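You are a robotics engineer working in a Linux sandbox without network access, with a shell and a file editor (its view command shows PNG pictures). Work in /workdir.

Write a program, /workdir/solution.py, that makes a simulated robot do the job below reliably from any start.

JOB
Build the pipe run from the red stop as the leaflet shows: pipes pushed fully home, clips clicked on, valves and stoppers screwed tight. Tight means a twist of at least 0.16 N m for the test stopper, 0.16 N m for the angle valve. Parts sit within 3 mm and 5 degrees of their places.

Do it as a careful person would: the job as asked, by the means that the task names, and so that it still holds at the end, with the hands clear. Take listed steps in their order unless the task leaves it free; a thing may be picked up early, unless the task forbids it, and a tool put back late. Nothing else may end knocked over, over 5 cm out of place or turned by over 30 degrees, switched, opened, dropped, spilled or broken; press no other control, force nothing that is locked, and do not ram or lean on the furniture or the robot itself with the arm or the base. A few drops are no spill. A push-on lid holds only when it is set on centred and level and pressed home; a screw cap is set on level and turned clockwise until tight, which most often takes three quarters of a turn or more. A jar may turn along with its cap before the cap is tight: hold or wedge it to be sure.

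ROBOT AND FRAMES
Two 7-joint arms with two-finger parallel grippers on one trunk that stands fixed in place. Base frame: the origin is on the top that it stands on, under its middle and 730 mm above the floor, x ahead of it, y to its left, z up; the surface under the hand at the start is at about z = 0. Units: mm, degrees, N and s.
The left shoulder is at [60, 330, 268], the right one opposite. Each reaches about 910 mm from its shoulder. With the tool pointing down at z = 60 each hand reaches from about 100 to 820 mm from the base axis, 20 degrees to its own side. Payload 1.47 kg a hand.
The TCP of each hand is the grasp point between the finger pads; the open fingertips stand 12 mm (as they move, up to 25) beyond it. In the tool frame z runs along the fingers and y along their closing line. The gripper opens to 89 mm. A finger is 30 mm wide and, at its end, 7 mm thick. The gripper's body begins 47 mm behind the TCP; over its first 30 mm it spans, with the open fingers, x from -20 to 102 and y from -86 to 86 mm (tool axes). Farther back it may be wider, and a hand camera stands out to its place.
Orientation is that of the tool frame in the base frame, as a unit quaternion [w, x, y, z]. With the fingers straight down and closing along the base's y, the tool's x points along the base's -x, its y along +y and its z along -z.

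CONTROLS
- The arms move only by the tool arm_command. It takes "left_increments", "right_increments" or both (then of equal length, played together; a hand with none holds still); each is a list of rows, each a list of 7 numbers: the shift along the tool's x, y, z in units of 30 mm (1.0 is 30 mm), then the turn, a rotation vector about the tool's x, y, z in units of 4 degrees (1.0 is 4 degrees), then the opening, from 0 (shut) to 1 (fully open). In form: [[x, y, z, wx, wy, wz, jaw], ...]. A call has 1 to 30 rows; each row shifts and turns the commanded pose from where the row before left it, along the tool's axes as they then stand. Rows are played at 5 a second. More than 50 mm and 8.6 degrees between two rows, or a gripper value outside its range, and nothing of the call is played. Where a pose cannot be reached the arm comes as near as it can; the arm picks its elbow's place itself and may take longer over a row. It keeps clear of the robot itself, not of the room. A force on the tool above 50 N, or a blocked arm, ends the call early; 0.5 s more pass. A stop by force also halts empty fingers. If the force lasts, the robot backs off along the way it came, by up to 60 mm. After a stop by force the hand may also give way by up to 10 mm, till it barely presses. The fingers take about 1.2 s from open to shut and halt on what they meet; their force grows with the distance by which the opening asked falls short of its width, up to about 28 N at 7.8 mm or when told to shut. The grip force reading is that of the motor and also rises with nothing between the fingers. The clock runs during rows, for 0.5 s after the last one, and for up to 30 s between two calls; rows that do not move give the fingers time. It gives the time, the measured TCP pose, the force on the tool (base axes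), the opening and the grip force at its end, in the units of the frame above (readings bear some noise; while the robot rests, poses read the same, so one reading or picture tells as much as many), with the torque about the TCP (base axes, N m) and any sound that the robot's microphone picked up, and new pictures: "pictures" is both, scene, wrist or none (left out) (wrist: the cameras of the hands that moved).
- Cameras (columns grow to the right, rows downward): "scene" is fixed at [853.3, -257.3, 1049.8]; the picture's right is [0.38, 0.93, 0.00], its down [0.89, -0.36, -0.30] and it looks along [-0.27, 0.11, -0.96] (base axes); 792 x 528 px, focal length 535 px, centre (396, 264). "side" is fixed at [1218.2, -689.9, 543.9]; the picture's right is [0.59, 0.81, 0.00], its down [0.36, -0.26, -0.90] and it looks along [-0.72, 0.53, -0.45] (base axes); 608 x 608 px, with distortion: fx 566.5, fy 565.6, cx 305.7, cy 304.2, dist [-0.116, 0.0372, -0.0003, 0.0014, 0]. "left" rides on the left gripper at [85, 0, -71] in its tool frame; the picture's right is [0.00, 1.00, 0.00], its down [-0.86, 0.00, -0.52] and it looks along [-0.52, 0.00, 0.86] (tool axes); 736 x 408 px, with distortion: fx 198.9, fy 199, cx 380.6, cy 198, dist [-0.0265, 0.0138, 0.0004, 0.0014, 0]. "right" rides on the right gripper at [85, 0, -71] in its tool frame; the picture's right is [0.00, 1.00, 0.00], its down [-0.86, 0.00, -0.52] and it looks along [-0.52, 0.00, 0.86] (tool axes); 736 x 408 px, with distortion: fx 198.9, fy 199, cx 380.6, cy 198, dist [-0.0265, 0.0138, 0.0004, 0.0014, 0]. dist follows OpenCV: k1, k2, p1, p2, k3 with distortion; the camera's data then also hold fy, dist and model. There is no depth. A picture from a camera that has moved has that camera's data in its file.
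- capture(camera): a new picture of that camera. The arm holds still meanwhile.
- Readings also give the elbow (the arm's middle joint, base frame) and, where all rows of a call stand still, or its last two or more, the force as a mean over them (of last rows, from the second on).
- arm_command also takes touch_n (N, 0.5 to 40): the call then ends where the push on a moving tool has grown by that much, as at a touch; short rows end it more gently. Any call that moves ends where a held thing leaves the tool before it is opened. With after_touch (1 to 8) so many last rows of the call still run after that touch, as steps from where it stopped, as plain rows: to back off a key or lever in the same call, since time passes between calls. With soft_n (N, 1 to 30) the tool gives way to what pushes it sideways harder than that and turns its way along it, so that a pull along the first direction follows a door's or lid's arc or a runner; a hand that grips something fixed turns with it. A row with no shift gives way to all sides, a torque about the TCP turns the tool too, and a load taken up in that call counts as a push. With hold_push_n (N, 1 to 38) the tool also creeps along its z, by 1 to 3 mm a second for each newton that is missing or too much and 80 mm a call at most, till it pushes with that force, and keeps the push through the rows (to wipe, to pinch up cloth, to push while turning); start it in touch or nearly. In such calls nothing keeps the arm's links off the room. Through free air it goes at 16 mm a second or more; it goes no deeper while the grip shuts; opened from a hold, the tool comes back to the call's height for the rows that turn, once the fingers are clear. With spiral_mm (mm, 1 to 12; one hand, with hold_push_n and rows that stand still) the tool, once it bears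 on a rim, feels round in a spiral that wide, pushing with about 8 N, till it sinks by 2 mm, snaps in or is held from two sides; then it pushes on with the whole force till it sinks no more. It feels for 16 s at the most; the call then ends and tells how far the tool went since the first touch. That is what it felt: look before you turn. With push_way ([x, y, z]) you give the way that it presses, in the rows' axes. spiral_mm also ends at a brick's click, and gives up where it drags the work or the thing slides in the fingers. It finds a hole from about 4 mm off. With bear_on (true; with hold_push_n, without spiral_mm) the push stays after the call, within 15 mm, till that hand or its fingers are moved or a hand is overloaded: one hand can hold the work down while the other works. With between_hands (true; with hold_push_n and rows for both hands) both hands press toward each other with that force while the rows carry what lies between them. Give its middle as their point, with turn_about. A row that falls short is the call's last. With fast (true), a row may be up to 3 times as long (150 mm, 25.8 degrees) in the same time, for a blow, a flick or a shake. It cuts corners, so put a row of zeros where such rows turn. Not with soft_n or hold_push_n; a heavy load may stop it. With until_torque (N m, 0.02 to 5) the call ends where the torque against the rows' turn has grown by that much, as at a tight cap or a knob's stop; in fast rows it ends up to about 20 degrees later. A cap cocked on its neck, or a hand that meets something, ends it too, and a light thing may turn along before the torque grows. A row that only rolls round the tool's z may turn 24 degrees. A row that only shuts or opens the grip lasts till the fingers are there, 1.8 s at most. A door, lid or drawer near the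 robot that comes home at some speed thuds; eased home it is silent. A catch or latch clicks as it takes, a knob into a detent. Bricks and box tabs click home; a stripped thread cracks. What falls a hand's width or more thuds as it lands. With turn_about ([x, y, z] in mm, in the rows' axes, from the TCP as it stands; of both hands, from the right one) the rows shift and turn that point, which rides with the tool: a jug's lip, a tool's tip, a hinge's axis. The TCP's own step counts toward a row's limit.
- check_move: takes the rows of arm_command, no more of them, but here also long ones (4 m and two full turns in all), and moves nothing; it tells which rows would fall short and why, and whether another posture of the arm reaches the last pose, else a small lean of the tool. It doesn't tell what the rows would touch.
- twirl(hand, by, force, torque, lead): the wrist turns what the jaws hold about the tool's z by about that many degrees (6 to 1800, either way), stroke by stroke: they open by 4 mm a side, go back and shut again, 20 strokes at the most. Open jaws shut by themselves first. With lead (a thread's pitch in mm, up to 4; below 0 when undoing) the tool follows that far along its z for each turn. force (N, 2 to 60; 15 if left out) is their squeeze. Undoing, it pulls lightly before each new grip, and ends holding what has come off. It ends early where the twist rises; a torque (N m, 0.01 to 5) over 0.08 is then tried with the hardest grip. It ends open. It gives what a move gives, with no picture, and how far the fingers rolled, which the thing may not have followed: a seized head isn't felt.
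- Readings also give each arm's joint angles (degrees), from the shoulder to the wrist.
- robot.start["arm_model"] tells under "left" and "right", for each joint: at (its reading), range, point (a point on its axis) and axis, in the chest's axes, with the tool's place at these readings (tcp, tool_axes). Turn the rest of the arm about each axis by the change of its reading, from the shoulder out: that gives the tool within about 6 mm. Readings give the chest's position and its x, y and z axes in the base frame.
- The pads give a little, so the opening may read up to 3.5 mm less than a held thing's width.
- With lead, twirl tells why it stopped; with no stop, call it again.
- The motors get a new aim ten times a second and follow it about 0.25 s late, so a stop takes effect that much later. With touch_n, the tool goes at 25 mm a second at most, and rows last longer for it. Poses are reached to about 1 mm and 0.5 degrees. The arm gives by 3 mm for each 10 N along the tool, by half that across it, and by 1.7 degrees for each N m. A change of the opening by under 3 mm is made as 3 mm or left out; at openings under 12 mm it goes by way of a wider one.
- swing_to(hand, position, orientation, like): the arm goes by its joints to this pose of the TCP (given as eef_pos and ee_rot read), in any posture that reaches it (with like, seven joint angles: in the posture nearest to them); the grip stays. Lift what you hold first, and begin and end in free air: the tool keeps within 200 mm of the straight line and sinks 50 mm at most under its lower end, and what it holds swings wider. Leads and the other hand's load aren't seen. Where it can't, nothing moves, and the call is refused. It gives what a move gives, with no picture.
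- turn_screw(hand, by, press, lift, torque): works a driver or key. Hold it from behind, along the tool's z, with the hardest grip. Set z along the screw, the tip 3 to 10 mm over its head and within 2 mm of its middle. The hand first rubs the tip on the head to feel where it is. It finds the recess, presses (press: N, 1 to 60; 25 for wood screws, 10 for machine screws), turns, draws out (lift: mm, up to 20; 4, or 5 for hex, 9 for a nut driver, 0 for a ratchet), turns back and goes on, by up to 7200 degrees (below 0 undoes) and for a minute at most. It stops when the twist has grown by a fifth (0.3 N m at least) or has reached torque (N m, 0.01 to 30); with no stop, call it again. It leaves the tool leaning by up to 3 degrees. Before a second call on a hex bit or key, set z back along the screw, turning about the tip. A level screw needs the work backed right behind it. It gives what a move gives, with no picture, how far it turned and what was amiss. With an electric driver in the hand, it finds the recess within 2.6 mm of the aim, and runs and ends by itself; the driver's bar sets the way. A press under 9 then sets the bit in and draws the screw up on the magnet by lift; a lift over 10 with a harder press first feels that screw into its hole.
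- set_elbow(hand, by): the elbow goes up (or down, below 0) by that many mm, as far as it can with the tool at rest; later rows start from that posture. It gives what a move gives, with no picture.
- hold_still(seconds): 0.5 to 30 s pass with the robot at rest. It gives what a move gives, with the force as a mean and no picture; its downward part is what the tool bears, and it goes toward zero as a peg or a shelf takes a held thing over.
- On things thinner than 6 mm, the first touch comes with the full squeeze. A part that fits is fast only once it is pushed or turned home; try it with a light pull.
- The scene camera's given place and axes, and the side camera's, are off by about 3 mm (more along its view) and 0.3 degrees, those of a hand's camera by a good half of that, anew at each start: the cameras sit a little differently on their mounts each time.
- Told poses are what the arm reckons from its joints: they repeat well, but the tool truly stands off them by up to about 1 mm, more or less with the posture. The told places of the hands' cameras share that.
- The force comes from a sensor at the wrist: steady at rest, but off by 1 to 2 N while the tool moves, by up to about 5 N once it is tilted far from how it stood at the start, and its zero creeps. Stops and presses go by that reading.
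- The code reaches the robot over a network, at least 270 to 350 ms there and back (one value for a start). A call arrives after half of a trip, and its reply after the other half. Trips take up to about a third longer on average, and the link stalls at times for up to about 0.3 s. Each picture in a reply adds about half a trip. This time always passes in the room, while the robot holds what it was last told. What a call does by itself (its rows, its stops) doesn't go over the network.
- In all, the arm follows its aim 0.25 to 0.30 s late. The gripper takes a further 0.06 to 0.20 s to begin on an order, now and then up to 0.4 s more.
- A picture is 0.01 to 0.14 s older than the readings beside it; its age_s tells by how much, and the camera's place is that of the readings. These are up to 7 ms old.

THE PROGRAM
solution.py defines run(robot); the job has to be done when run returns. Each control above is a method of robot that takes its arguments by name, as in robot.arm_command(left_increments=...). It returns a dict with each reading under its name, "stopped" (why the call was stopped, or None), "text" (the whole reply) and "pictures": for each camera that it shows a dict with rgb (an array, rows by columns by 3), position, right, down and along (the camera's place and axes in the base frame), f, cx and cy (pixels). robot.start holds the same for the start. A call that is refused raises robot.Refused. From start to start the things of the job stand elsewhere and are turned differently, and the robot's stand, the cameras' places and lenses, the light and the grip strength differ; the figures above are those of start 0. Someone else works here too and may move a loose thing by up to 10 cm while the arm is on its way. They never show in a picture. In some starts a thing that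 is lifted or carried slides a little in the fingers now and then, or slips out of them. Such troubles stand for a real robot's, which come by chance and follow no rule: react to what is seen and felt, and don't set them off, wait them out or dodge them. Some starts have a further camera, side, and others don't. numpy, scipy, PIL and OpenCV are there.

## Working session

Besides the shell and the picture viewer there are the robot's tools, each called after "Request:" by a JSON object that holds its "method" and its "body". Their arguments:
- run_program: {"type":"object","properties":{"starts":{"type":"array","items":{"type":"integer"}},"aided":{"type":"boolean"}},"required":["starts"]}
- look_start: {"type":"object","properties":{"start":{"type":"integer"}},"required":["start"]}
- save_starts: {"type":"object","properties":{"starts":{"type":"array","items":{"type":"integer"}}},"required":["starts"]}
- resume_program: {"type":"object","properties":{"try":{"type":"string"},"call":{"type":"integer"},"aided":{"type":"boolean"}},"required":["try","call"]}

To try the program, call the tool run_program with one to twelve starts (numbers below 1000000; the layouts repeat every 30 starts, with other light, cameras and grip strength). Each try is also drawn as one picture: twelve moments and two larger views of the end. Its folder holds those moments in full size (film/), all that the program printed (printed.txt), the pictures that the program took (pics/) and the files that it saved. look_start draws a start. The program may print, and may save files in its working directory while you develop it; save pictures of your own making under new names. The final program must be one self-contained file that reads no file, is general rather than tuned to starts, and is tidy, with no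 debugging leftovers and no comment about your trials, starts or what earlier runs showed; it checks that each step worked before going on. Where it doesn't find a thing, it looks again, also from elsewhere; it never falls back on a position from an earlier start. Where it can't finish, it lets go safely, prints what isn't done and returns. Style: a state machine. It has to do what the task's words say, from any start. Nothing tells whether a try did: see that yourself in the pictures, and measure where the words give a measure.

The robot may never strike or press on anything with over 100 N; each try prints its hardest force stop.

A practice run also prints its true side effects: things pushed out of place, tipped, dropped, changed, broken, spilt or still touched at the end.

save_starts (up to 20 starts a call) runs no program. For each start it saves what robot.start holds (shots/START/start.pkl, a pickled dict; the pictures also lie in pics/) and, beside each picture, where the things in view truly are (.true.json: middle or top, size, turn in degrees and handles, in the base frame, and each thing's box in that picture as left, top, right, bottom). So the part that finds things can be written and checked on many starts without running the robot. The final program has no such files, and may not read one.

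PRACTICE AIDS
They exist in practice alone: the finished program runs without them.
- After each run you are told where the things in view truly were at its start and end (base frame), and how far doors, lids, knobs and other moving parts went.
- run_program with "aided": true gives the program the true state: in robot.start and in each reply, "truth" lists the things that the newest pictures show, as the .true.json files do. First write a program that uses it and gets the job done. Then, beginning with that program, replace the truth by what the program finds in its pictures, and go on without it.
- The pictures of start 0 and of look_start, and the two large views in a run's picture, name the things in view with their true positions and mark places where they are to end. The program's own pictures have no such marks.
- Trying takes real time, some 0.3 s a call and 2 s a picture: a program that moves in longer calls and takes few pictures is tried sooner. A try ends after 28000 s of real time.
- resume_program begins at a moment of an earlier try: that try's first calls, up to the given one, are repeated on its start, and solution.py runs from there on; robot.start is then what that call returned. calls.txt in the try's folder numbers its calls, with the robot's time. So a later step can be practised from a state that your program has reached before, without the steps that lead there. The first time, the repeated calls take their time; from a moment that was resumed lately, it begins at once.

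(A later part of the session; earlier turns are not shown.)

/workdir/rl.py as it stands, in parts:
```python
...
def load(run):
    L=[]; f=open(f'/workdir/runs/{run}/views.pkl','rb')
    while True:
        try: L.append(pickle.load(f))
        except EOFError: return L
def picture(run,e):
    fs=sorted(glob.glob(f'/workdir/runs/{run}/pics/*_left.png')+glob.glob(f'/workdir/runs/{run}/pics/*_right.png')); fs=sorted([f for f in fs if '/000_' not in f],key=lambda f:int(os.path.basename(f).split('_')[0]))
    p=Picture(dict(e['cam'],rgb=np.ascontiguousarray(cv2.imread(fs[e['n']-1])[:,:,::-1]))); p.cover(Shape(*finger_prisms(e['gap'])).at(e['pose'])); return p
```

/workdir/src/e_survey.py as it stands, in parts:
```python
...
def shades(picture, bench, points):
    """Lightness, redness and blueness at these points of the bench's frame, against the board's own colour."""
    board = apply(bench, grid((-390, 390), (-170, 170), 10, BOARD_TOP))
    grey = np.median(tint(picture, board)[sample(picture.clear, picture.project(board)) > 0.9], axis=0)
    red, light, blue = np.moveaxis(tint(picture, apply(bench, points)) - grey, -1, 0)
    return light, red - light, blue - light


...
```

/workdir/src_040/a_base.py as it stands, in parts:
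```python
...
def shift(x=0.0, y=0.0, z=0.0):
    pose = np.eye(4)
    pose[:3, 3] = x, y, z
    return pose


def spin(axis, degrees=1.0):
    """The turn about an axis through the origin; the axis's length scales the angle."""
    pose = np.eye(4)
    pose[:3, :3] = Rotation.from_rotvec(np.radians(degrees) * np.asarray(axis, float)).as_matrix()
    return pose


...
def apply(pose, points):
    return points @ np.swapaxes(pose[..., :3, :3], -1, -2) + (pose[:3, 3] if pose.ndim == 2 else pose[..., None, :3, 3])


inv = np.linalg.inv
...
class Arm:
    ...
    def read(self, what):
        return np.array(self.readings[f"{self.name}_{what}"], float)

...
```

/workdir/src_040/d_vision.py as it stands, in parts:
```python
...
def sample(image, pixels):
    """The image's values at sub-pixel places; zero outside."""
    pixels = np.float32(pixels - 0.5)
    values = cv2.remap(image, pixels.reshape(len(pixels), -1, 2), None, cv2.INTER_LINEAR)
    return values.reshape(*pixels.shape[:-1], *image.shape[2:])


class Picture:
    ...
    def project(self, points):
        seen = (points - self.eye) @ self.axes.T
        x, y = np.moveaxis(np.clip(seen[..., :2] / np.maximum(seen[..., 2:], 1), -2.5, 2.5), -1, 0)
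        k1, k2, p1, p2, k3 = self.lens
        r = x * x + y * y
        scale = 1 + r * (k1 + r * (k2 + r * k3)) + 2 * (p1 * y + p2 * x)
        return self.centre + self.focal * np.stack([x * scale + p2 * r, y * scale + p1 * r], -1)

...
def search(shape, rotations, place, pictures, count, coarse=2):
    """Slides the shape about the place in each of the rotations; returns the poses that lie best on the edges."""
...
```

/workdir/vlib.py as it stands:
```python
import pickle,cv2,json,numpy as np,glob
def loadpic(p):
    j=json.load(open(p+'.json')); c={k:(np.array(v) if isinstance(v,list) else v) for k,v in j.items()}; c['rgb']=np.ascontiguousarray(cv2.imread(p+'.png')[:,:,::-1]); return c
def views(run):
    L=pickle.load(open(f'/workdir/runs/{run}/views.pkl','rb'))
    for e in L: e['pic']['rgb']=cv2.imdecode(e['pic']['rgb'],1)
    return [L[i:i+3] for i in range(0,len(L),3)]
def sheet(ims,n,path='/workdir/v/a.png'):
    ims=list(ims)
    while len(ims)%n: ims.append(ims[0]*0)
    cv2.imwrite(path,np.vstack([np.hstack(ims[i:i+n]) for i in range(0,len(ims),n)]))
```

```bash
cd /workdir; cat src/c_models.py; grep -h "holding" runs/042_start*/log.txt | head -50
```

```text
# -------------------------------------------------------- the things of the job
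# The bench's and the rail's frames lie on the table, x along the run, away from the red stop.
# A part's frame lies at its foot, z up as it is to be fitted; a pipe's lies in its middle.

BOARD_TOP, RAIL_FLOOR, PIPE_HEIGHT, BLOCK_TOP = 12, 16, 36, 25
RING_TOP, THREAD = 46, 10        # the height of a fitting, and the length that screws into it
CLIP_TOP = 37
RAIL_ON_BENCH = shift(0, 70)
BLOCKS = [shift(x, -100) for x in (-300, -220, 220, 300)]
STATIONS = -190.3, -70.7, 48.9, 168.5    # where the fittings stand along the rail
SEATS = -130, -10, 110           # where the pipes' middles and the clips sit

BOARD = Shape(box(both(400), both(180), (0, BOARD_TOP)))
BLOCK = Shape(box(both(17), both(17), (BOARD_TOP, BLOCK_TOP)), bore(8.8, BLOCK_TOP))
CHOCKS = Shape(*[box((e * 188, e * 218), (70 + f * 28, 70 + f * 39.5), (BOARD_TOP, 18.5)) for e in both(1) for f in both(1)],
               *[box((e * 223.5, e * 235), (55, 85), (BOARD_TOP, 18.5)) for e in both(1)])
CRADLE_PLACES = [shift(x + e, -25) for x in (-135, 0, 135) for e in both(34.4)]
CRADLE = Shape(*[box(both(4), (f * 8, f * 12.4), (BOARD_TOP, 27.5)) for f in both(1)])
BENCH = Shape(*BOARD.prisms, *CHOCKS.prisms,
              *[prism for shape, places in ((CRADLE, CRADLE_PLACES), (BLOCK, BLOCKS)) for at in places for prism in shape.at(at)])
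RAIL = Shape(box((-222, -208.1), both(26.8), (BOARD_TOP, 34)),
             *[box((-221, 222.4), (f * 23.9, f * 25.8), (24, 24.4)) for f in both(1)],
             *[box((x + e * 9.2, x + e * 11.4), both(22), (RAIL_FLOOR, 22)) for x in SEATS for e in both(1)],
             *[box((x - 3.9, x + 3.9), both(7.2), (RAIL_FLOOR, 28.7)) for x in SEATS], creases=False)
RAIL_BED = Shape(box(both(222), both(26.8), (BOARD_TOP, RAIL_FLOOR)))
CRADLE_BULK = Shape(box(both(4), both(12.4), (BOARD_TOP, 27.5)))
LEAFLET = Shape((np.array([(-6.0, 0), (200, 0), (200, 275), (125, 275)]), -216, 216, spin(Y, 90) @ spin(Z, 90)))
LEAFLET_TOP = shift(0, 140, 265)


def fitting_shape(*ends):
    sockets = [shift(z=20) @ spin(Y, 90 * end) for end in ends]
    return Shape(rod(13.35, 32.5, 46), bore(10, 46), box(both(17.8), both(21.7), (0, 3.6)),
                 box(both(11.25), both(11.25), (2, 32.5)), *[bore(1.9, 3.6, shift(y=y)) for y in both(17)],
                 *[rod(11.25, 0, 29.9, socket) for socket in sockets])


TEE_SHAPE, ELBOW_SHAPE = fitting_shape(-1, 1), fitting_shape(1)
PIPE_SHAPE = Shape(rod(7.5, -47.5, 47.5, spin(Y, 90)))
CLIP_SHAPE = Shape(box(both(7.6), both(21.5), (28, 35.9)), *[box(both(7.6), (f * 8.5, f * 21.5), (0, 29)) for f in both(1)])
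VALVE_SHAPE = Shape(rod(14.85, 46, 59), rod(11.8, 58, 61.9), bore(6, 61.9), rod(11.3, 17, 47), rod(14.5, 10.1, 18.2, sides=6),
                    rod(7.6, 0, 11), rod(4.8, 0, 22.1, shift(z=32) @ spin(Y, 90)))
STOPPER_SHAPE = Shape(rod(13.8, 14, 42.1), rod(11.4, 41, 43.9), rod(14.3, 10, 14.8), rod(7.5, 0, 11))
  holding [ 464.9 -220.4   82.4] [-3.4  0.1 28.3]
  holding [ 465.8 -102.6   82.3] [-0.6  0.  28.4]
  holding [466.4  15.5  82.3] [-3.6 -2.  28.8]
  holding [ 463.8 -221.1   81.5] [-1.9  0.5 31.3]
  holding [ 465.4 -102.2   81.5] [-1.2  0.  28.8]
  holding [464.9  15.1  81.3] [-2.1 -1.  30.2]
  holding [ 465.6 -220.7   82.5] [-1.9 -0.8 31.3]
  holding [ 466.9 -102.5   82.1] [-3.  -1.2 28.1]
  holding [465.9  16.3  82.2] [-2.5 -1.4 28.9]
  holding [ 464.9 -170.8   82.3] [-2.7  0.3 30.9]
  holding [465.8 -52.9  82.2] [-2.9 -1.1 31.2]
  holding [465.4  66.6  82.4] [-2.6 -2.1 30.9]
  holding [ 464.8 -221.3   82.3] [-1.9 -0.5 31.8]
  holding [ 465.2 -101.9   82.2] [-1.6  0.  29.6]
  holding [465.3  15.6  82.4] [-1.8 -1.  28.9]
  holding [ 466.3 -171.1   82.3] [-1.9  0.1 29.3]
  holding [466.2 -53.3  82.1] [-1.4  0.  30.4]
  holding [464.8  65.4  82.2] [-1.1 -0.9 29.4]
  holding [ 464.6 -220.2   82.8] [-1.4  0.7 30.7]
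  holding [ 466.6 -102.2   82.8] [-3.1 -1.2 29.6]
  holding [465.8  16.3  82.8] [-2.1 -1.4 28.6]
  holding [ 466.4 -120.2   82.6] [-2.8 -0.9 28.8]
  holding [465.9  -1.3  82.7] [-3.2 -1.6 29.2]
  holding [466.4 116.9  82.7] [-1.5  0.  28.3]
  holding [ 463.5 -222.    82.5] [-3.3  0.  31.3]
  holding [ 463.4 -103.1   82.4] [-3.9 -1.  28.5]
  holding [465.1  15.4  82.3] [-2.7 -2.5 28.5]
  holding [ 464.1 -221.8   82.5] [-1.9 -0.9 30.9]
  holding [ 464.5 -103.5   82.4] [-3.  -1.3 29.6]
  holding [464.2  16.   82.3] [-1.8 -1.9 28.2]
  holding [ 466.1 -221.3   82. ] [-4.2 -0.2 32.3]
  holding [ 464.6 -221.    83. ] [-2.5 -0.1 31.3]
  holding [ 466.7 -101.7   83. ] [-3.9 -1.8 30.9]
  holding [466.8  16.   83.2] [-1.9 -1.5 29.6]
```

```bash
cd /workdir; cat src/b_shapes.py src/d_vision.py src/e_survey.py
```

```text
# ------------------------------------------------------------------- shapes

class Shape:
    """A body made of convex prisms, each an outline drawn out along the z of a pose."""

    def __init__(self, *prisms, creases=True):
        self.prisms = prisms
        edges, planes = zip(*(self.describe(prism) for prism in prisms))
        edges = list(map(np.concatenate, zip(*edges)))
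        self.normals, self.offsets = map(np.concatenate, zip(*planes))
        self.first = np.cumsum([0] + [len(offsets) for _, offsets in planes[:-1]])
        bare = (self.outside(edges[0]) < 0.01).sum(1) == 1
        self.points, self.tangents, self.face, self.other_face, self.sharp, self.length = (e[bare] for e in edges)
        self.sharp &= creases
        self.middle = (self.points.min(0) + self.points.max(0)) / 2

    @staticmethod
    def describe(prism):
        """Points along a prism's edges, with the faces that meet there, and its planes."""
        bottom, top = np.split(corners(prism), 2)
        count = len(top)
        up = np.tile(prism[3][:3, 2], (count, 1))
        sides = unit(np.cross(np.roll(bottom, -1, 0) - bottom, up))
        starts = np.vstack([bottom, top, bottom])
        ways = np.vstack([np.roll(bottom, -1, 0), np.roll(top, -1, 0), top]) - starts
        lengths = np.linalg.norm(ways, axis=1)
        pieces = np.int32(lengths / 2.03) + 1
        edge = np.repeat(np.arange(3 * count), pieces)
        share = np.concatenate([(np.arange(n) + 0.5) / n for n in pieces])
        edges = (starts[edge] + ways[edge] * share[:, None], unit(ways)[edge], np.tile(sides, (3, 1))[edge],
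                 np.vstack([-up, up, np.roll(sides, 1, 0)])[edge], (edge < 2 * count) | (count < 9),
                 (lengths / pieces)[edge])
        normals = np.vstack([sides, -up[0], up[0]])
        return edges, (normals, dot(normals, np.vstack([bottom, bottom[0], top[0]])))

    def at(self, pose):
        """The prisms, carried to a pose."""
        return [(outline, low, high, pose @ own) for outline, low, high, own in self.prisms]

    def outside(self, points):
        """About how far each point lies outside each prism."""
        return np.maximum.reduceat(points @ self.normals.T - self.offsets, self.first, axis=1)

    def exit(self, points, ways):
        """How far along each ray it last leaves the body; minus infinity where it misses."""
        slope = (ways @ self.normals.T).astype(np.float32) + np.float32(1e-7)
        reach = (self.offsets - 0.1 - points @ self.normals.T).astype(np.float32) / slope
        enters = np.maximum.reduceat(np.where(slope < 0, reach, -np.inf), self.first, axis=1)
        leaves = np.minimum.reduceat(np.where(slope > 0, reach, np.inf), self.first, axis=1)
        return np.where(leaves > enters, leaves, -np.inf).max(1)

    def edges(self, pose, eye):
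        """The outline and creases that show from the eye: points, tangents and the lengths they stand for."""
        ways = apply(inv(pose), eye) - self.points
        front, other_front = dot(self.face, ways) > 0, dot(self.other_face, ways) > 0
        shown = np.flatnonzero((front ^ other_front) | (front & self.sharp))
        shown = shown[self.exit(self.points[shown], unit(ways[shown])) < 0]
        return apply(pose, self.points[shown]), self.tangents[shown] @ pose[:3, :3].T, self.length[shown]


def corners(prism):
    outline, low, high, pose = prism
    return apply(pose, np.vstack([np.c_[outline, np.full(len(outline), z)] for z in (low, high)]))


def box(xs, ys, zs):
    (x0, x1), (y0, y1) = sorted(xs), sorted(ys)
    return np.array([(x0, y0), (x1, y0), (x1, y1), (x0, y1)], float), min(zs), max(zs), np.eye(4)


def rod(radius, low, high, pose=np.eye(4), sides=24):
    angles = np.arange(sides) * 2 * np.pi / sides
    return radius * np.c_[np.cos(angles), np.sin(angles)], low, high, pose


def bore(radius, mouth, pose=np.eye(4)):
    """The rim of a hole in a face."""
    return rod(radius, mouth - 1, mouth + 0.02, pose)


def both(half):
    return -half, half


# ------------------------------------------------------------------- vision

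def sample(image, pixels):
    """The image's values at sub-pixel places; zero outside."""
    pixels = np.float32(pixels - 0.5)
    values = cv2.remap(image, pixels.reshape(len(pixels), -1, 2), None, cv2.INTER_LINEAR)
    return values.reshape(*pixels.shape[:-1], *image.shape[2:])


class Picture:
    """A camera's picture, with the direction and strength of the edges in it."""

    def __init__(self, data):
        self.rgb, self.eye = data["rgb"], np.array(data["position"], float)
        self.axes = np.array([data["right"], data["down"], data["along"]], float)
        self.focal = np.array([data["f"], data.get("fy", data["f"])])
        self.centre, self.lens = np.array([data["cx"], data["cy"]]), data.get("dist", np.zeros(5))
        smooth = cv2.GaussianBlur(np.float32(self.rgb), (0, 0), 0.7)
        gx, gy = (cv2.Scharr(smooth, -1, *order, scale=1 / 32) for order in ((1, 0), (0, 1)))
        self.grain = np.dstack([dot(gx, gx) - dot(gy, gy), 2 * dot(gx, gy), dot(gx, gx) + dot(gy, gy)])
        self.faint = 6 * np.median(self.grain[..., 2]) + 6
        self.clear = np.ones(self.rgb.shape[:2], np.float32)

    def project(self, points):
        seen = (points - self.eye) @ self.axes.T
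        x, y = np.moveaxis(np.clip(seen[..., :2] / np.maximum(seen[..., 2:], 1), -2.5, 2.5), -1, 0)
        k1, k2, p1, p2, k3 = self.lens
        r = x * x + y * y
        scale = 1 + r * (k1 + r * (k2 + r * k3)) + 2 * (p1 * y + p2 * x)
        return self.centre + self.focal * np.stack([x * scale + p2 * r, y * scale + p1 * r], -1)

    def cover(self, prisms):
        """Leaves out what these prisms hide."""
        for prism in prisms:
            hull = cv2.convexHull(np.int32(self.project(corners(prism))))
            cv2.fillConvexPoly(self.clear, hull, 0)
            cv2.polylines(self.clear, [hull], True, 0, 5)

    def expect(self, shape, pose):
        """Where a shape's edges should show: points, pixels, doubled directions, and weights in pixels."""
        points, tangents, lengths = shape.edges(pose, self.eye)
        pixels = self.project(points)
        du, dv = (self.project(points + 0.1 * tangents) - pixels).T * 10
        size = np.hypot(du, dv) + 1e-6
        directions = np.c_[dv * dv - du * du, -2 * du * dv] / size[:, None] ** 2
        return points, tangents, pixels, directions, lengths * size * sample(self.clear, pixels)

    def match(self, shape, pose, reach):
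        """Looks across each expected edge for a real one within about reach pixels.

        Returns the points, the directions across, the distances in mm, how well each fits (0 to 1), and the weights.
        """
        points, tangents, pixels, directions, weights = self.expect(shape, pose)
        across = unit(np.cross(tangents, points - self.eye))
        stride = self.project(points + across) - pixels
        per_mm = np.linalg.norm(stride, axis=1) + 1e-6
        steps = np.arange(-np.ceil(2.5 * reach) - 1, np.ceil(2.5 * reach) + 2)
        grain = sample(self.grain, pixels[:, None] + steps[:, None] * (stride / per_mm[:, None])[:, None])
        energy = np.maximum(dot(grain[..., :2], directions[:, None]), 0)
        before, here, after = np.sqrt(energy[:, :-2]), np.sqrt(energy[:, 1:-1]), np.sqrt(energy[:, 2:])
        peak = (here > before) & (here >= after)
        offsets = steps[1:-1] + peak * (after - before) / np.maximum(4 * here - 2 * before - 2 * after, 1e-6)
        energy, total = energy[:, 1:-1], grain[:, 1:-1, 2] + 1e-6
        fits = peak * (energy / total) ** 3 * energy / (energy + self.faint) * np.exp(-(offsets / reach) ** 2 / 2)
        best = np.arange(len(points)), np.argmax(fits * here ** 0.25, axis=1)
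        return points, across, offsets[best] / per_mm, fits[best], weights


FREE = (20, 20, 20, 30, 30, 30)


def refine(shape, pose, pictures, slack=FREE, about=None, reaches=(3, 2, 2, 1.4, 1, 1, 0.8, 0.8)):
    """Draws a shape's pose onto the edges in the pictures.

    slack says how far it is likely to be off along and round the axes of the frame about, or of the shape.
    """
    about = pose @ shift(*shape.middle) if about is None else about
    own, slack, change = inv(about) @ pose, np.array(slack, float), np.zeros(6)
    for reach in reaches:
        matches = [picture.match(shape, pose, reach) for picture in pictures]
        points, across, distances, fits, weights = map(np.concatenate, zip(*matches))
        levers = np.radians(np.cross(points - about[:3, 3], across))
        rows = np.c_[across @ about[:3, :3], levers @ about[:3, :3]] * slack
        weighted = rows.T * fits * weights / 4
        step = np.linalg.solve(weighted @ rows + np.eye(6), weighted @ distances - change)
        change += step
        about = about @ shift(*(step * slack)[:3]) @ spin((step * slack)[3:])
        pose = about @ own
    return pose


def support(shape, pose, pictures):
    """The share of a shape's edges that the pictures bear out, and the evidence in its favour in pixels."""
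    fits, weights = map(np.concatenate, zip(*(picture.match(shape, pose, 0.8)[3:] for picture in pictures)))
    return fits @ weights / (weights.sum() + 30), (fits - 0.16) @ weights


def locate(shape, poses, pictures, *options):
    """Refines each of the poses and returns the one that the pictures bear out best."""
    return max((refine(shape, pose, pictures, *options) for pose in poses), key=lambda pose: support(shape, pose, pictures)[1])


def search(shape, rotations, place, pictures, count, coarse=2):
    """Slides the shape about the place in each of the rotations; returns the poses that lie best on the edges."""
    half = 36 // coarse
    offsets = np.mgrid[-20:21:2, -20:21:2, -14:15:3.5].reshape(3, -1).T
    poses = shift(*place) @ rotations @ shift(*-shape.middle)
    scores = np.zeros((len(poses), len(offsets)), np.float32)
    for picture in pictures:
        field = picture.grain[..., :2] * (picture.clear / (picture.grain[..., 2] + picture.faint))[..., None]
        field = cv2.resize(field, None, fx=1 / coarse, fy=1 / coarse, interpolation=cv2.INTER_AREA)
        padded = np.pad(field, [[half], [half], [0]])
        windows = np.lib.stride_tricks.sliding_window_view(padded, (2 * half + 1,) * 2, axis=(0, 1))
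        slides = (picture.project(place + offsets) - picture.project(place)) / coarse + half + 0.5
        for score, pose in zip(scores, poses):
            _, _, pixels, directions, weights = picture.expect(shape, pose)
            u, v = np.clip(np.int32(pixels / coarse), 0, np.array(field.shape[1::-1]) - 1).T
            votes = np.tensordot(np.float32(directions * weights[:, None]), windows[v, u], 2)
            score += sample(votes, slides) - 0.3 / coarse * weights.sum()
    return [moved(poses[k], offsets[scores[k].argmax()]) for k in np.argsort(-scores.max(1))[:count]]


# ------------------------------------------------------------------- survey

REACH = 770     # from a shoulder, along the table


def tint(picture, points):
    """The logarithm of the colours that show at these points."""
    return np.log(np.float32(sample(picture.rgb, picture.project(points))) + 8)


def find_bench(picture):
    """The bench's pose as the picture shows it: a greenish oblong on warm wood, with the rail on it."""
    points = grid((100, 1000), (-850, 850), 5, BOARD_TOP)
    colours, shown = tint(picture, points), sample(picture.clear, picture.project(points)) > 0.99
    warmth = colours[..., 0] - colours[..., 1]
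    cold, warm = np.percentile(warmth[shown], (10, 55))
    warmth = np.float32((np.clip(warmth, cold, warm) - (cold + warm) / 2) * shown)
    finds = []
    for yaw in range(0, 180, 3):
        local = np.abs(apply(spin(Z, -yaw), grid(both(480), both(480), 5)))
        beyond = np.maximum(local[..., 0] - 400, local[..., 1] - 180)
        response = cv2.filter2D(warmth, -1, np.float32(np.sign(beyond) * (np.abs(beyond) < 40)), borderType=cv2.BORDER_CONSTANT)
        x, y, _ = points.reshape(-1, 3)[response.argmax()]
        finds.append((response.max(), yaw, x, y))
    _, yaw, x, y = max(finds)
    poses = [refine(BOARD, shift(x, y) @ spin(Z, yaw + turn), [picture], (9, 9, 0, 0, 0, 2), reaches=(5, 4, 3, 2))
             for turn in (0, 180)]
    poses = [refine(BENCH, pose, [picture], (3, 3, 6, 0.4, 0.4, 0.5)) for pose in poses]
    return max(poses, key=lambda pose: support(RAIL, pose @ RAIL_ON_BENCH, [picture])[1] + support(BENCH, pose, [picture])[1])


def blur(image, sigma):
    return cv2.GaussianBlur(np.float32(image), (0, 0), sigma)


def grown(image, radius):
    return cv2.dilate(np.float32(image), cv2.getStructuringElement(cv2.MORPH_ELLIPSE, (2 * radius + 1,) * 2))


def shades(picture, bench, points):
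    """Lightness, redness and blueness at these points of the bench's frame, against the board's own colour."""
    board = apply(bench, grid((-390, 390), (-170, 170), 10, BOARD_TOP))
    grey = np.median(tint(picture, board)[sample(picture.clear, picture.project(board)) > 0.9], axis=0)
    red, light, blue = np.moveaxis(tint(picture, apply(bench, points)) - grey, -1, 0)
    return light, red - light, blue - light


def find_leaflet(picture, bench):
    """The pose of the leaflet's lower edge in the bench's frame, or None."""
    points = grid((-500, 500), (186, 400), 2)
    light, _, blue = shades(picture, bench, points)
    _, labels, stats, _ = cv2.connectedComponentsWithStats(np.uint8(blur((blue > -0.06) & (light > -0.2), 1.5) > 0.7))
    wide = [label for label, stat in enumerate(stats) if label and stat[cv2.CC_STAT_WIDTH] > 150]
    if not wide:
        return None
    sheet = points[np.isin(labels, wide)]
    left, right = (sheet[np.argmax(sheet @ (way, -1.5, 0))] for way in (-1, 1))
    return placed(spin(Z, bearing(right - left)), (left + right) / 2)


def find_spots(picture, bench, known):
    """The places in the bench's frame where each material shows beside the known prisms, the likeliest first."""
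    picture.cover([(outline, low, high, bench @ pose) for outline, low, high, pose in known])
    points = grid((-900, 900), (-210, 300), 2, 28)
    beyond = np.abs(points[..., 0]) - 400
    points[..., 2] -= np.clip(beyond / 6, 0, BOARD_TOP)
    x, y, _ = np.moveaxis(apply(bench, points), -1, 0)
    free = sample(picture.clear, picture.project(apply(bench, points))) * (np.hypot(x - 60, np.abs(y) - 330) < REACH)
    light, red, blue = shades(picture, bench, points)
    colours = dict(blue=(blue > 0.3) & (red < -0.2), brass=(blue < -0.55) & (red < 0.62),
                   copper=(red > 0.32) & (red < 0.8), white=(light > 0.3) & (red < 0.07) & (blue > 0))
    spots = {}
    for material, colour in colours.items():
        spots[material] = peaks(points, colour * free, 55 if material == "copper" else 32)
        free = free * (1 - grown(blur(colour, 2) > (0.8 if material == "white" else 0.5), 6))
        free *= beyond < 180        # only the blue stoppers roll far
    # Chrome has no colour of its own: it shows as edges that run in more than one direction.
    slope = np.dstack(np.gradient(blur(light, 0.6)))
    slope = unit(slope) * (np.clip(np.linalg.norm(slope, axis=2) / 0.04 - 1, 0, 1) * free)[..., None]
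    a, b = np.moveaxis(slope, 2, 0)
    spots["chrome"] = peaks(points, blur(a * a + b * b, 4) - np.hypot(blur(a * a - b * b, 4), blur(2 * a * b, 4)), 32)
    return spots


def peaks(points, shown, radius):
    """The middles of the part-sized patches in a map, the strongest first."""
    density, places = blur(shown, 7) - blur(shown, 20), []
    for peak in sorted(map(tuple, np.argwhere((density == grown(density, 14)) & (density > 0.04))), key=density.item)[::-1]:
        place = points[peak]
        for _ in range(3):
            place = np.average(points, (0, 1), shown * (np.linalg.norm(points - place, axis=-1) < radius))
        if place[1] > -190 and all(np.linalg.norm(place - other) > 25 for other in places):
            places.append(place)
    return places
```

```bash
cd /workdir; cat rl.py dv.py; cat /tmp/ed.py; cat mk; grep -n "SETBACK\|recognise.*tumbled" runs/042_start13[0-57]/log.txt runs/042_start1[012]*/log.txt | cut -c1-200
```

```text
from dv import *
def load(run):
    L=[]; f=open(f'/workdir/runs/{run}/views.pkl','rb')
    while True:
        try: L.append(pickle.load(f))
        except EOFError: return L
def picture(run,e):
    fs=sorted(glob.glob(f'/workdir/runs/{run}/pics/*_left.png')+glob.glob(f'/workdir/runs/{run}/pics/*_right.png')); fs=sorted([f for f in fs if '/000_' not in f],key=lambda f:int(os.path.basename(f).split('_')[0]))
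    p=Picture(dict(e['cam'],rgb=np.ascontiguousarray(cv2.imread(fs[e['n']-1])[:,:,::-1]))); p.cover(Shape(*finger_prisms(e['gap'])).at(e['pose'])); return p
import sys,os
def build(*mods):
    g={'__name__':'dv'}
    exec(''.join(open(f'/workdir/src/{m}.py').read() for m in mods),g); return g
globals().update(build('a_base','b_shapes','c_models','d_vision','e_survey','f_kinds','g_world','h_planner','i_hand','j_job','dev'))
from vlib import *
def draw(p,items,ctr=None,sc=4,half=50,dots=True):
    if ctr is None: ctr=apply(items[0][1],items[0][0].middle)
    m=p.project(np.array(ctr,float))
    A=np.array([[sc,0,sc*(half-m[0]+.5)-.5],[0,sc,sc*(half-m[1]+.5)-.5]])
    im=cv2.warpAffine(p.rgb[:,:,::-1],A,(int(2*half*sc),int(2*half*sc)),flags=cv2.INTER_CUBIC)
    for shape,pose in items if dots else []:
        P,_,d,f,w=p.match(shape,pose,0.8)
        for q,ff,ww in zip((p.project(P)-m+half)*sc-.5,f,w):
            if ww>0.05 and np.abs(q).max()<3000: cv2.circle(im,(int(q[0]*16),int(q[1]*16)),int(10+sc*2),(0,255,0) if ff>.3 else (255,0,255),-1,cv2.LINE_AA,4)
    return im
from scipy.spatial import cKDTree
def fitdims(fn,q,samples,slack,iters=6,zero_mean=None,prior=2.0,reaches=(2,1.4,1,1,.8,.8),about=None):
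    """samples: list of [pose, pictures]; q dict of dims"""
    names=list(q); q={k:v+0.013*np.sin(i*1.7+1) for i,(k,v) in enumerate(q.items())}; slack=np.array(slack,float)
    P0=[s[0].copy() for s in samples]
    for it in range(iters):
        M=fn(**q); tree=cKDTree(M.points); D=[]
        for n in names:
            for eps in (1e-4,-1e-4):
                M2=fn(**{**q,n:q[n]+eps})
                if len(M2.points)==len(M.points): break
            D.append((M2.points-M.points)/eps if len(M2.points)==len(M.points) else 0*M.points)
        D=np.array(D); H=np.eye(len(names))/prior**2; b=np.zeros(len(names)); back=[]
        for s in samples:
            pose,pics=s[:2]
            P,A,d,f,w=map(np.concatenate,zip(*[p.match(M,pose,reaches[min(it,len(reaches)-1)]) for p in pics]))
            i=tree.query(apply(inv(pose),P))[1]; Al=A@pose[:3,:3]
            Jq=np.einsum('knj,nj->nk',D[:,i],Al); Jp=np.c_[Al,np.radians(np.cross(M.points[i]-M.middle,Al))]*slack; W=f*w/4
            Hp=inv((Jp.T*W)@Jp+np.eye(6)); C=(Jq.T*W)@Jp; bp=(Jp.T*W)@d
            H+=(Jq.T*W)@Jq-C@Hp@C.T; b+=(Jq.T*W)@d-C@Hp@bp; back.append((Hp,C,bp))
        if zero_mean is not None:
            m=np.mean([(inv(p0)@s[0])[:3,3]+(slack*(Hp@bp))[:3] for s,p0,(Hp,C,bp) in zip(samples,P0,back)],0); G=np.mean([-(slack[:,None]*(Hp@C.T))[:3] for Hp,C,bp in back],0)
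            H+=zero_mean*G.T@G; b+=-zero_mean*G.T@m
        dq=np.linalg.solve(H,b)
        for n,x in zip(names,dq): q[n]+=x
        for s,(Hp,C,bp) in zip(samples,back):
            st=slack*(Hp@(bp-C.T@dq)); s[0]=s[0]@shift(*M.middle)@shift(*st[:3])@spin(st[3:])@shift(*-M.middle)
    M=fn(**q); sd=np.sqrt(np.diag(inv(H)))
    print({n:(round(float(q[n]),2)) for n in names},'sd',sd.round(2),'support %.3f'%np.mean([support(M,*s[:2])[0] for s in samples]))
    return q
def sub(f,a,b,n=1):
    s=open(f).read(); assert s.count(a)>=1,(f,a); assert n!=1 or s.count(a)==1,(f,a,s.count(a)); open(f,'w').write(s.replace(a,b))
def between(f,a,b,new):
    s=open(f).read(); i=s.index(a); j=s.index(b,i) if b else len(s); open(f,'w').write(s[:i]+new+s[j:])
A,B,C,D,E_,F,G,H,I,J=['/workdir/src/%s.py'%n for n in 'a_base b_shapes c_models d_vision e_survey f_kinds g_world h_planner i_hand j_job'.split()]
#!/bin/bash
cd /workdir; M="src/a_base.py src/b_shapes.py src/c_models.py src/d_vision.py src/e_survey.py src/f_kinds.py src/g_world.py src/h_planner.py src/i_hand.py src/j_job.py"
if [ "$1" = final ]; then cat $M | grep -v '#DEV' > solution.py; else cat $M src/dev.py $1 > solution.py; fi
python -c "import ast;ast.parse(open('solution.py').read())"; python -m pyflakes solution.py 2>/dev/null | head
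runs/042_start130/log.txt:133:  recognise brass elbow plain 0.94 ev 716 tumbled #57 at [338. 271.  31.] err [-0.7  0.5  1.1] tilt 22/22
runs/042_start130/log.txt:226:  recognise chrome valve plain 0.83 ev 297 tumbled #94 at [ 632. -239.   47.] err [-6.8  3.2  0.8] tilt 1/0
runs/042_start131/log.txt:95:  recognise brass tee plain 0.85 ev 713 tumbled #47 at [412. 446.  29.] err [-0.1 -0.1  0.5] tilt 29/29
runs/042_start131/log.txt:169:  recognise white clip plain 0.79 ev 497 tumbled #76 at [ 664. -145.   30.] err [0.2 0.8 0.2] tilt 1/0
runs/042_start131/log.txt:196:SETBACK the fingers did not shut on the clip as planned @1290/1803
runs/042_start131/log.txt:202:  recognise white clip plain 0.18 ev -41 tumbled #88 at [642. 152.  26.] err [-10.7 -40.6   6.3] tilt 97/90
runs/042_start131/log.txt:333:  recognise blue stopper plain 0.82 ev 331 tumbled #138 at [ 505. -245.   27.] err [-0.1  0.5  0.8] tilt 92/92
runs/042_start131/log.txt:348:  recognise blue stopper plain 0.77 ev 387 tumbled #143 at [ 635. -193.   38.] err [-0.   0.3  0.7] tilt 0/0
runs/042_start132/log.txt:206:  recognise white clip plain 0.86 ev 604 tumbled #86 at [ 623. -109.   31.] err [1.1 1.4 1.3] tilt 0/0
runs/042_start132/log.txt:247:  recognise white clip plain 0.79 ev 532 tumbled #100 at [529. 241.  30.] err [0.  0.1 0.2] tilt 0/0
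runs/042_start132/log.txt:310:SETBACK stopped in row 4 (left hand): the held thing left the tool; the commanded pose is now the measured one @1754/2301
runs/042_start132/log.txt:316:  recognise chrome valve plain 0.22 ev -163 tumbled #125 at [ 699. -416.   39.] err [ 228.9 -322.6  -44.3] tilt 85/0
runs/042_start132/log.txt:318:  recognise chrome valve plain 0.21 ev -176 tumbled #128 at [689.  97.  33.] err [218.6 189.9 -50. ] tilt 97/0
runs/042_start132/log.txt:323:SETBACK no valve was found @1818/2369
runs/042_start132/log.txt:329:  recognise chrome valve plain 0.23 ev -186 tumbled #135 at [655. 243.  46.] err [184.7 335.9 -36.9] tilt 11/0
runs/042_start132/log.txt:331:SETBACK no valve was found @1857/2415
runs/042_start132/log.txt:336:  recognise chrome valve plain 0.33 ev -351 tumbled #142 at [ 701. -394.   12.] err [ 231.  -301.4  -70.5] tilt 90/0
runs/042_start132/log.txt:338:  recognise chrome valve plain 0.32 ev -96 tumbled #145 at [686. 254.  26.] err [216.  347.3 -57.1] tilt 91/0
runs/042_start132/log.txt:340:SETBACK no valve was found @1943/2502
runs/042_start132/log.txt:345:  recognise chrome valve plain 0.50 ev -59 tumbled #152 at [ 692. -408.   28.] err [ 222.1 -315.   -54.8] tilt 107/0
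runs/042_start132/log.txt:347:  recognise chrome valve plain 0.31 ev -110 tumbled #155 at [676. 245.  47.] err [205.8 338.  -36.4] tilt 152/0
runs/042_start132/log.txt:349:SETBACK no valve was found @2029/2585
runs/042_start132/log.txt:354:  recognise chrome valve plain 0.21 ev -163 tumbled #162 at [ 697. -415.   35.] err [ 226.9 -322.3  -48. ] tilt 88/0
runs/042_start132/log.txt:356:  recognise chrome valve plain 0.34 ev -95 tumbled #165 at [686. 234.  28.] err [216.5 327.3 -54.9] tilt 90/0
runs/042_start132/log.txt:358:SETBACK no valve was found @2118/2673
runs/042_start132/log.txt:363:  recognise chrome valve plain 0.51 ev 18 tumbled #172 at [ 701. -419.   37.] err [ 231.4 -325.5  -46.2] tilt 90/0
runs/042_start132/log.txt:365:  recognise chrome valve plain 0.47 ev -2 tumbled #175 at [688. 233.  32.] err [218.4 326.3 -51. ] tilt 98/0
runs/042_start132/log.txt:367:SETBACK no valve was found @2202/2759
runs/042_start133/log.txt:92:  recognise brass elbow plain 1.05 ev 867 tumbled #41 at [340. 364.  33.] err [-0.8  0.2  0.8] tilt 29/29
runs/042_start133/log.txt:206:SETBACK the clip slid too far in the fingers @1242/1767
runs/042_start134/log.txt:107:SETBACK no tee was found @684/958
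runs/042_start134/log.txt:205:  recognise white clip plain 0.85 ev 587 tumbled #87 at [ 621. -197.   30.] err [0.3 0.1 0.1] tilt 0/0
runs/042_start137/log.txt:8:  recognise brass elbow plain 0.98 ev 557 tumbled #9 at [ 337. -290.   31.] err [-0.  -0.3  0.8] tilt 20/20
runs/042_start137/log.txt:108:  recognise brass elbow plain 0.41 ev 119 tumbled #46 at [361. 284.  38.] err [-63.8  16.    3. ] tilt 1/0
runs/042_start137/log.txt:145:SETBACK stopped in row 1 (left hand): the held thing left the tool; the commanded pose is now the measured one @921/1322
runs/042_start137/log.txt:207:  recognise white clip plain 0.73 ev 475 tumbled #85 at [ 578. -152.   31.] err [1.6 0.2 1.3] tilt 0/0
runs/042_start137/log.txt:295:  recognise chrome valve plain 0.78 ev 240 tumbled #119 at [ 636. -240.   48.] err [-3.9  3.3  2.1] tilt 1/0
runs/042_start137/log.txt:430:SETBACK stopped in row 3 (left hand): the held thing left the tool; the commanded pose is now the measured one @2506/3269
runs/042_start137/log.txt:436:  recognise blue stopper plain 0.19 ev -75 tumbled #167 at [569. 361.  30.] err [-69.3  88.8 -13.3] tilt 104/33
runs/042_start137/log.txt:441:SETBACK no stopper was found @2541/3306
runs/042_start137/log.txt:447:  recognise blue stopper plain 1.02 ev 563 tumbled #174 at [638. 272.  44.] err [ 0.4 -0.3  0.7] tilt 33/33
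runs/042_start104/log.txt:108:SETBACK no tee was found @674/940
runs/042_start104/log.txt:198:SETBACK the fingers met something on the way down @1203/1673
runs/042_start104/log.txt:211:SETBACK the fingers met something on the way down @1248/1714
runs/042_start104/log.txt:271:  recognise white clip plain 0.84 ev 580 tumbled #108 at [667. 109.  30.] err [ 0.1 -0.1  0.5] tilt 0/0
runs/042_start110/log.txt:29:  recognise copper pipe plain 0.81 ev 288 tumbled #17 at [ 560. -154.   27.] err [ 0.4  0.6 -0.3] tilt 162/4
runs/042_start110/log.txt:97:SETBACK no tee was found @697/989
runs/042_start110/log.txt:183:  recognise white clip plain 0.85 ev 644 tumbled #80 at [ 620. -110.   20.] err [-0.9  0.5 -0.1] tilt 93/90
runs/042_start110/log.txt:199:  recognise white clip plain 0.80 ev 503 tumbled #85 at [ 574. -155.   30.] err [-0.1  1.2 -0.4] tilt 1/0
runs/042_start110/log.txt:245:  recognise white clip plain 0.73 ev 477 tumbled #100 at [666.  65.  30.] err [-0.7 -0.1 -0.3] tilt 1/0
runs/042_start110/log.txt:306:  recognise white clip plain 0.70 ev 447 tumbled #120 at [620. 153.  30.] err [-0.9 -0.3 -0.4] tilt 1/0
runs/042_start110/log.txt:398:  recognise blue stopper plain 0.84 ev 335 tumbled #154 at [ 604. -194.   26.] err [-0.1  0.7  0.5] tilt 91/92
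runs/042_start110/log.txt:412:  recognise blue stopper plain 0.81 ev 399 tumbled #159 at [ 635. -240.   37.] err [-0.4  0.9  0.5] tilt 1/0
runs/042_start110/log.txt:433:  recognise blue stopper plain 0.87 ev 328 tumbled #167 at [649. -16.  26.] err [-0.8  1.   0.3] tilt 90/92
runs/042_start124/log.txt:99:SETBACK the pipe did not sink into its place @614/825
runs/042_start124/log.txt:130:  recognise brass tee plain 1.06 ev 933 tumbled #58 at [480. 399.  30.] err [-0.4  1.3 -0.2] tilt 16/17
runs/042_start124/log.txt:201:SETBACK stopped in row 3 (right hand): the held thing left the tool; the commanded pose is now the measured one @1282/1858
runs/042_start124/log.txt:207:  recognise white clip plain 0.37 ev 142 tumbled #86 at [719.  28.  25.] err [ 39.1 -83.9   5.5] tilt 14/90
runs/042_start124/log.txt:212:  recognise white clip plain 0.94 ev 610 tumbled #89 at [ 503. -105.   28.] err [ 0.7 -0.8  0.7] tilt 61/60
runs/042_start124/log.txt:226:  recognise white clip plain 0.81 ev 544 tumbled #94 at [621. -69.  29.] err [ 0.2  1.2 -1. ] tilt 1/0
runs/042_start124/log.txt:272:SETBACK the clip is no longer where it was @1636/2258
runs/042_start124/log.txt:278:  recognise white clip plain 0.06 ev -193 tumbled #114 at [598. 344.  22.] err [86.  22.1  1.8] tilt 99/90
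runs/042_start124/log.txt:400:SETBACK stopped (right hand): the held thing left the tool; the commanded pose is now the measured one @2326/3073
runs/042_start124/log.txt:406:  recognise blue stopper plain 0.02 ev -176 tumbled #160 at [ 536. -238.   30.] err [28.9 62.1  4. ] tilt 95/92
runs/042_start127/log.txt:146:  recognise brass elbow plain 0.86 ev 721 tumbled #62 at [365. 285.  35.] err [-0.1 -0.2  0.5] tilt 0/0
runs/042_start127/log.txt:251:  recognise white clip plain 0.85 ev 574 tumbled #101 at [621. 291.  30.] err [-0.  -0.4  0.5] tilt 1/0
runs/042_start127/log.txt:285:  recognise chrome valve plain 0.87 ev 335 tumbled #114 at [ 638. -191.   46.] err [-0.1 -0.2 -0. ] tilt 1/0
```

```bash
cd /workdir; export OMP_NUM_THREADS=1 OPENBLAS_NUM_THREADS=1; cat > /tmp/u1.py <<'E'
import sys; sys.path.insert(0,'/workdir')
from rl import *
import re
np.set_printoptions(suppress=True,precision=2,linewidth=200)
for run in sorted(os.listdir('runs')):
    if not run.startswith(('042','040')): continue
    log=open(f'runs/{run}/log.txt').read(); L=load(run)
    m=re.search(r'bench \[\s*([-\d.]+)\s+([-\d.]+)\s+([-\d.]+)\s*\]',log); bench=shift(float(m[1]),float(m[2]))@spin(Z,90)
    for m in re.finditer(r'recognise copper pipe plain ([\d.]+) ev (-?\d+) (tumbled)? #(\d+) at \[\s*([-\d.]+)\s+([-\d.]+)\s+([-\d.]+)\s*\] err \[\s*([-\d.]+)\s+([-\d.]+)',log):
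        n=int(m[4]); c=np.array([float(m[k]) for k in (5,6,7)]); err=np.hypot(float(m[8]),float(m[9]))
        pts=c+np.outer(np.linspace(-42,42,15),Y)
        out=[]
        for e in L[n-3:n]:
            p=picture(run,e); l,r,b=shades(p,bench,apply(inv(bench),pts)[None]); w=sample(p.clear,p.project(pts))>0.9
            out.append(np.median(r[0][w]) if w.any() else np.nan)
        print(run,m[1],m[2],c,'err %.0f'%err,np.array(out))
E
python /tmp/u1.py
```

```text
040_start104 0.93 353 [ 561. -155.   27.] err 1 [ 0.34 -0.06  0.56]
040_start104 0.97 391 [ 561. -155.   28.] err 1 [0.05 0.55 0.58]
040_start104 1.00 418 [561. -21.  28.] err 1 [0.38 0.21 0.59]
040_start104 1.15 499 [561. 114.  27.] err 0 [-0.07  0.58  0.62]
040_start110 0.77 266 [ 561. -154.   27.] err 1 [0.09 0.57 0.44]
040_start110 1.05 384 [ 465. -145.   42.] err 1 [0.15 0.58 0.58]
040_start110 1.16 412 [ 465. -144.   38.] err 1 [0.56 0.42 0.57]
040_start110 0.92 371 [560. -22.  26.] err 1 [0.49 0.16 0.57]
040_start110 1.02 427 [560. 112.  27.] err 1 [-0.05  0.56  0.61]
040_start114 1.18 520 [560. -53.  28.] err 2 [0.09 0.58 0.64]
040_start114 1.33 602 [560.  80.  28.] err 2 [0.12 0.58 0.65]
040_start114 1.16 510 [561. 214.  27.] err 0 [0.27 0.23 0.56]
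040_start118 1.10 473 [ 561. -155.   28.] err 2 [0.12 0.54 0.58]
040_start118 1.20 538 [562. -20.  29.] err 1 [0.05 0.57 0.57]
040_start118 1.05 426 [561. 114.  27.] err 0 [0.28 0.19 0.55]
040_start119 1.13 472 [ 560. -155.   27.] err 0 [0.17 0.58 0.6 ]
040_start119 1.24 547 [561. -21.  27.] err 0 [0.05 0.58 0.62]
040_start119 1.12 483 [560. 114.  27.] err 1 [0.48 0.07 0.58]
040_start121 1.05 425 [ 561. -155.   28.] err 1 [0.02 0.53 0.42]
040_start121 1.14 487 [561. -20.  28.] err 1 [-0.02  0.56  0.58]
040_start121 1.10 445 [561. 114.  27.] err 0 [0.34 0.07 0.53]
040_start124 1.08 436 [ 561. -156.   27.] err 1 [ 0.09 -0.05  0.54]
040_start124 1.08 453 [ 560. -155.   27.] err 1 [0.18 0.55 0.5 ]
040_start124 1.23 451 [ 465. -148.   39.] err 1 [0.24 0.57 0.57]
040_start124 1.35 514 [ 466. -148.   40.] err 1 [0.1  0.57 0.34]
040_start124 1.36 523 [ 466. -148.   40.] err 1 [0.08 0.57 0.33]
040_start124 1.30 493 [ 466. -148.   40.] err 1 [0.1  0.58 0.37]
040_start124 1.29 488 [ 465. -148.   39.] err 1 [0.23 0.57 0.56]
040_start124 1.29 440 [ 466. -147.   38.] err 2 [0.54 0.45 0.55]
040_start125 0.94 380 [ 560. -204.   29.] err 1 [0.15 0.56 0.59]
040_start125 1.08 484 [560. -69.  28.] err 2 [0.05 0.55 0.62]
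040_start125 1.14 486 [560.  63.  27.] err 1 [0.44 0.14 0.58]
040_start126 1.00 393 [ 561. -155.   28.] err 1 [0.11 0.55 0.48]
040_start126 1.10 461 [561. -21.  28.] err 0 [0.15 0.57 0.58]
040_start126 1.15 491 [561. 113.  27.] err 1 [0.37 0.2  0.55]
040_start127 1.01 409 [ 560. -105.   27.] err 0 [0.05 0.57 0.6 ]
040_start127 1.09 469 [560.  30.  27.] err 1 [0.08 0.57 0.62]
040_start127 1.25 566 [561. 163.  27.] err 1 [0.35 0.06 0.56]
040_start128 0.97 380 [ 561. -155.   27.] err 1 [0.07 0.56 0.56]
040_start128 1.12 488 [561. -20.  27.] err 2 [0.07 0.56 0.61]
040_start128 1.22 518 [560. 114.  27.] err 1 [0.38 0.17 0.57]
040_start129 0.96 387 [ 561. -155.   28.] err 1 [0.13 0.55 0.55]
040_start129 1.16 518 [561. -20.  28.] err 1 [0.07 0.57 0.62]
040_start129 0.90 261 [560. 114.  26.] err 1 [-0.01  0.58  0.6 ]
040_start129 1.25 572 [561. 114.  27.] err 0 [0.37 0.03 0.57]
042_start104 1.03 411 [ 561. -156.   27.] err 1 [ 0.27 -0.04  0.56]
042_start104 1.04 428 [ 561. -155.   27.] err 1 [-0.05  0.56  0.58]
042_start104 0.99 418 [560. -21.  27.] err 1 [0.53 0.26 0.58]
042_start104 1.16 503 [561. 114.  27.] err 0 [-0.02  0.57  0.61]
042_start110 0.81 288 [ 560. -154.   27.] err 1 [-0.04  0.56  0.56]
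042_start110 0.96 394 [560. -21.  27.] err 2 [0.39 0.17 0.57]
042_start110 1.03 426 [560. 115.  27.] err 1 [-0.03  0.57  0.63]
042_start124 1.07 427 [ 561. -155.   27.] err 1 [0.17 0.01 0.53]
042_start124 1.02 410 [ 560. -155.   27.] err 0 [0.08 0.56 0.5 ]
042_start124 1.15 498 [561. -21.  27.] err 0 [-0.04  0.56  0.58]
042_start124 1.06 456 [561. -20.  27.] err 2 [0.51 0.35 0.56]
042_start124 1.00 400 [561. 115.  26.] err 1 [0.33 0.08 0.55]
042_start127 0.98 390 [ 560. -105.   27.] err 0 [0.08 0.58 0.59]
042_start127 1.19 529 [560.  30.  27.] err 1 [0.02 0.57 0.62]
042_start127 1.27 573 [561. 164.  27.] err 1 [0.38 0.01 0.57]
042_start130 0.95 364 [ 560. -154.   27.] err 1 [0.09 0.56 0.57]
042_start130 1.06 433 [560. -19.  27.] err 1 [0.01 0.58 0.61]
042_start130 1.25 547 [561. 114.  27.] err 0 [0.39 0.21 0.57]
042_start131 1.07 452 [ 560. -106.   27.] err 1 [0.52 0.23 0.55]
042_start131 1.20 555 [560.  30.  27.] err 1 [0.04 0.56 0.63]
042_start131 1.10 468 [561. 163.  27.] err 1 [0.26 0.22 0.54]
042_start132 1.22 545 [ 561. -154.   28.] err 1 [-0.01  0.54  0.58]
042_start132 1.30 602 [561. -19.  28.] err 2 [-0.04  0.54  0.62]
042_start132 1.13 480 [561. 114.  27.] err 0 [ 0.28 -0.01  0.57]
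042_start133 1.16 490 [560. -54.  26.] err 1 [0.54 0.35 0.56]
042_start133 1.11 470 [561.  79.  27.] err 0 [0.07 0.57 0.59]
042_start133 0.99 383 [561. 215.  26.] err 1 [0.3  0.31 0.58]
042_start134 1.14 473 [ 560. -155.   27.] err 1 [0.43 0.07 0.57]
042_start134 1.09 456 [ 560. -155.   27.] err 0 [0.12 0.58 0.61]
042_start134 1.19 537 [560. -21.  28.] err 1 [0.51 0.19 0.58]
042_start134 1.25 555 [561. 114.  27.] err 0 [0.05 0.57 0.62]
042_start135 1.18 519 [ 560. -156.   27.] err 1 [0.38 0.05 0.57]
042_start135 1.21 516 [ 561. -156.   27.] err 1 [0.02 0.56 0.59]
042_start135 0.98 318 [560. -21.  27.] err 1 [0.08 0.3  0.59]
042_start135 1.30 605 [561. -21.  27.] err 0 [0.04 0.56 0.63]
042_start135 1.19 519 [560. 114.  27.] err 1 [0.32 0.07 0.6 ]
042_start136 1.12 463 [ 560. -155.   27.] err 0 [0.13 0.54 0.57]
042_start136 1.13 466 [ 560. -155.   27.] err 0 [0.07 0.56 0.59]
042_start136 1.17 514 [ 560. -155.   27.] err 0 [0.06 0.58 0.62]
042_start136 1.12 466 [ 560. -154.   27.] err 0 [0.09 0.54 0.59]
042_start136 1.18 503 [561. -21.  27.] err 0 [0.04 0.57 0.6 ]
042_start136 0.65 198 [484.   4.  22.] err 84 [0.01 0.   0.06]
042_start136 1.23 108 [562. -30.  27.] err 1 [ nan 0.53  nan]
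042_start136 0.63 92 [583.  -8.  17.] err 36 [-0.02 -0.02 -0.02]
042_start136 0.88 328 [484.   4.  22.] err 129 [-0.01  0.01  0.07]
042_start136 0.84 281 [499.   8.  23.] err 113 [-0.04 -0.04 -0.02]
042_start136 0.86 305 [484.  28.  22.] err 116 [-0.    0.01  0.05]
042_start136 0.81 299 [483.  27.  23.] err 116 [0.   0.03 0.07]
042_start136 0.86 317 [483.  28.  21.] err 116 [-0.01  0.01  0.06]
042_start137 0.96 383 [ 561. -155.   28.] err 1 [0.19 0.58 0.56]
042_start137 1.06 443 [561. -20.  28.] err 1 [0.02 0.57 0.62]
042_start137 1.22 541 [561. 113.  28.] err 1 [0.49 0.24 0.56]
042_start137 1.25 552 [561. 115.  27.] err 1 [0.22 0.43 0.57]
```

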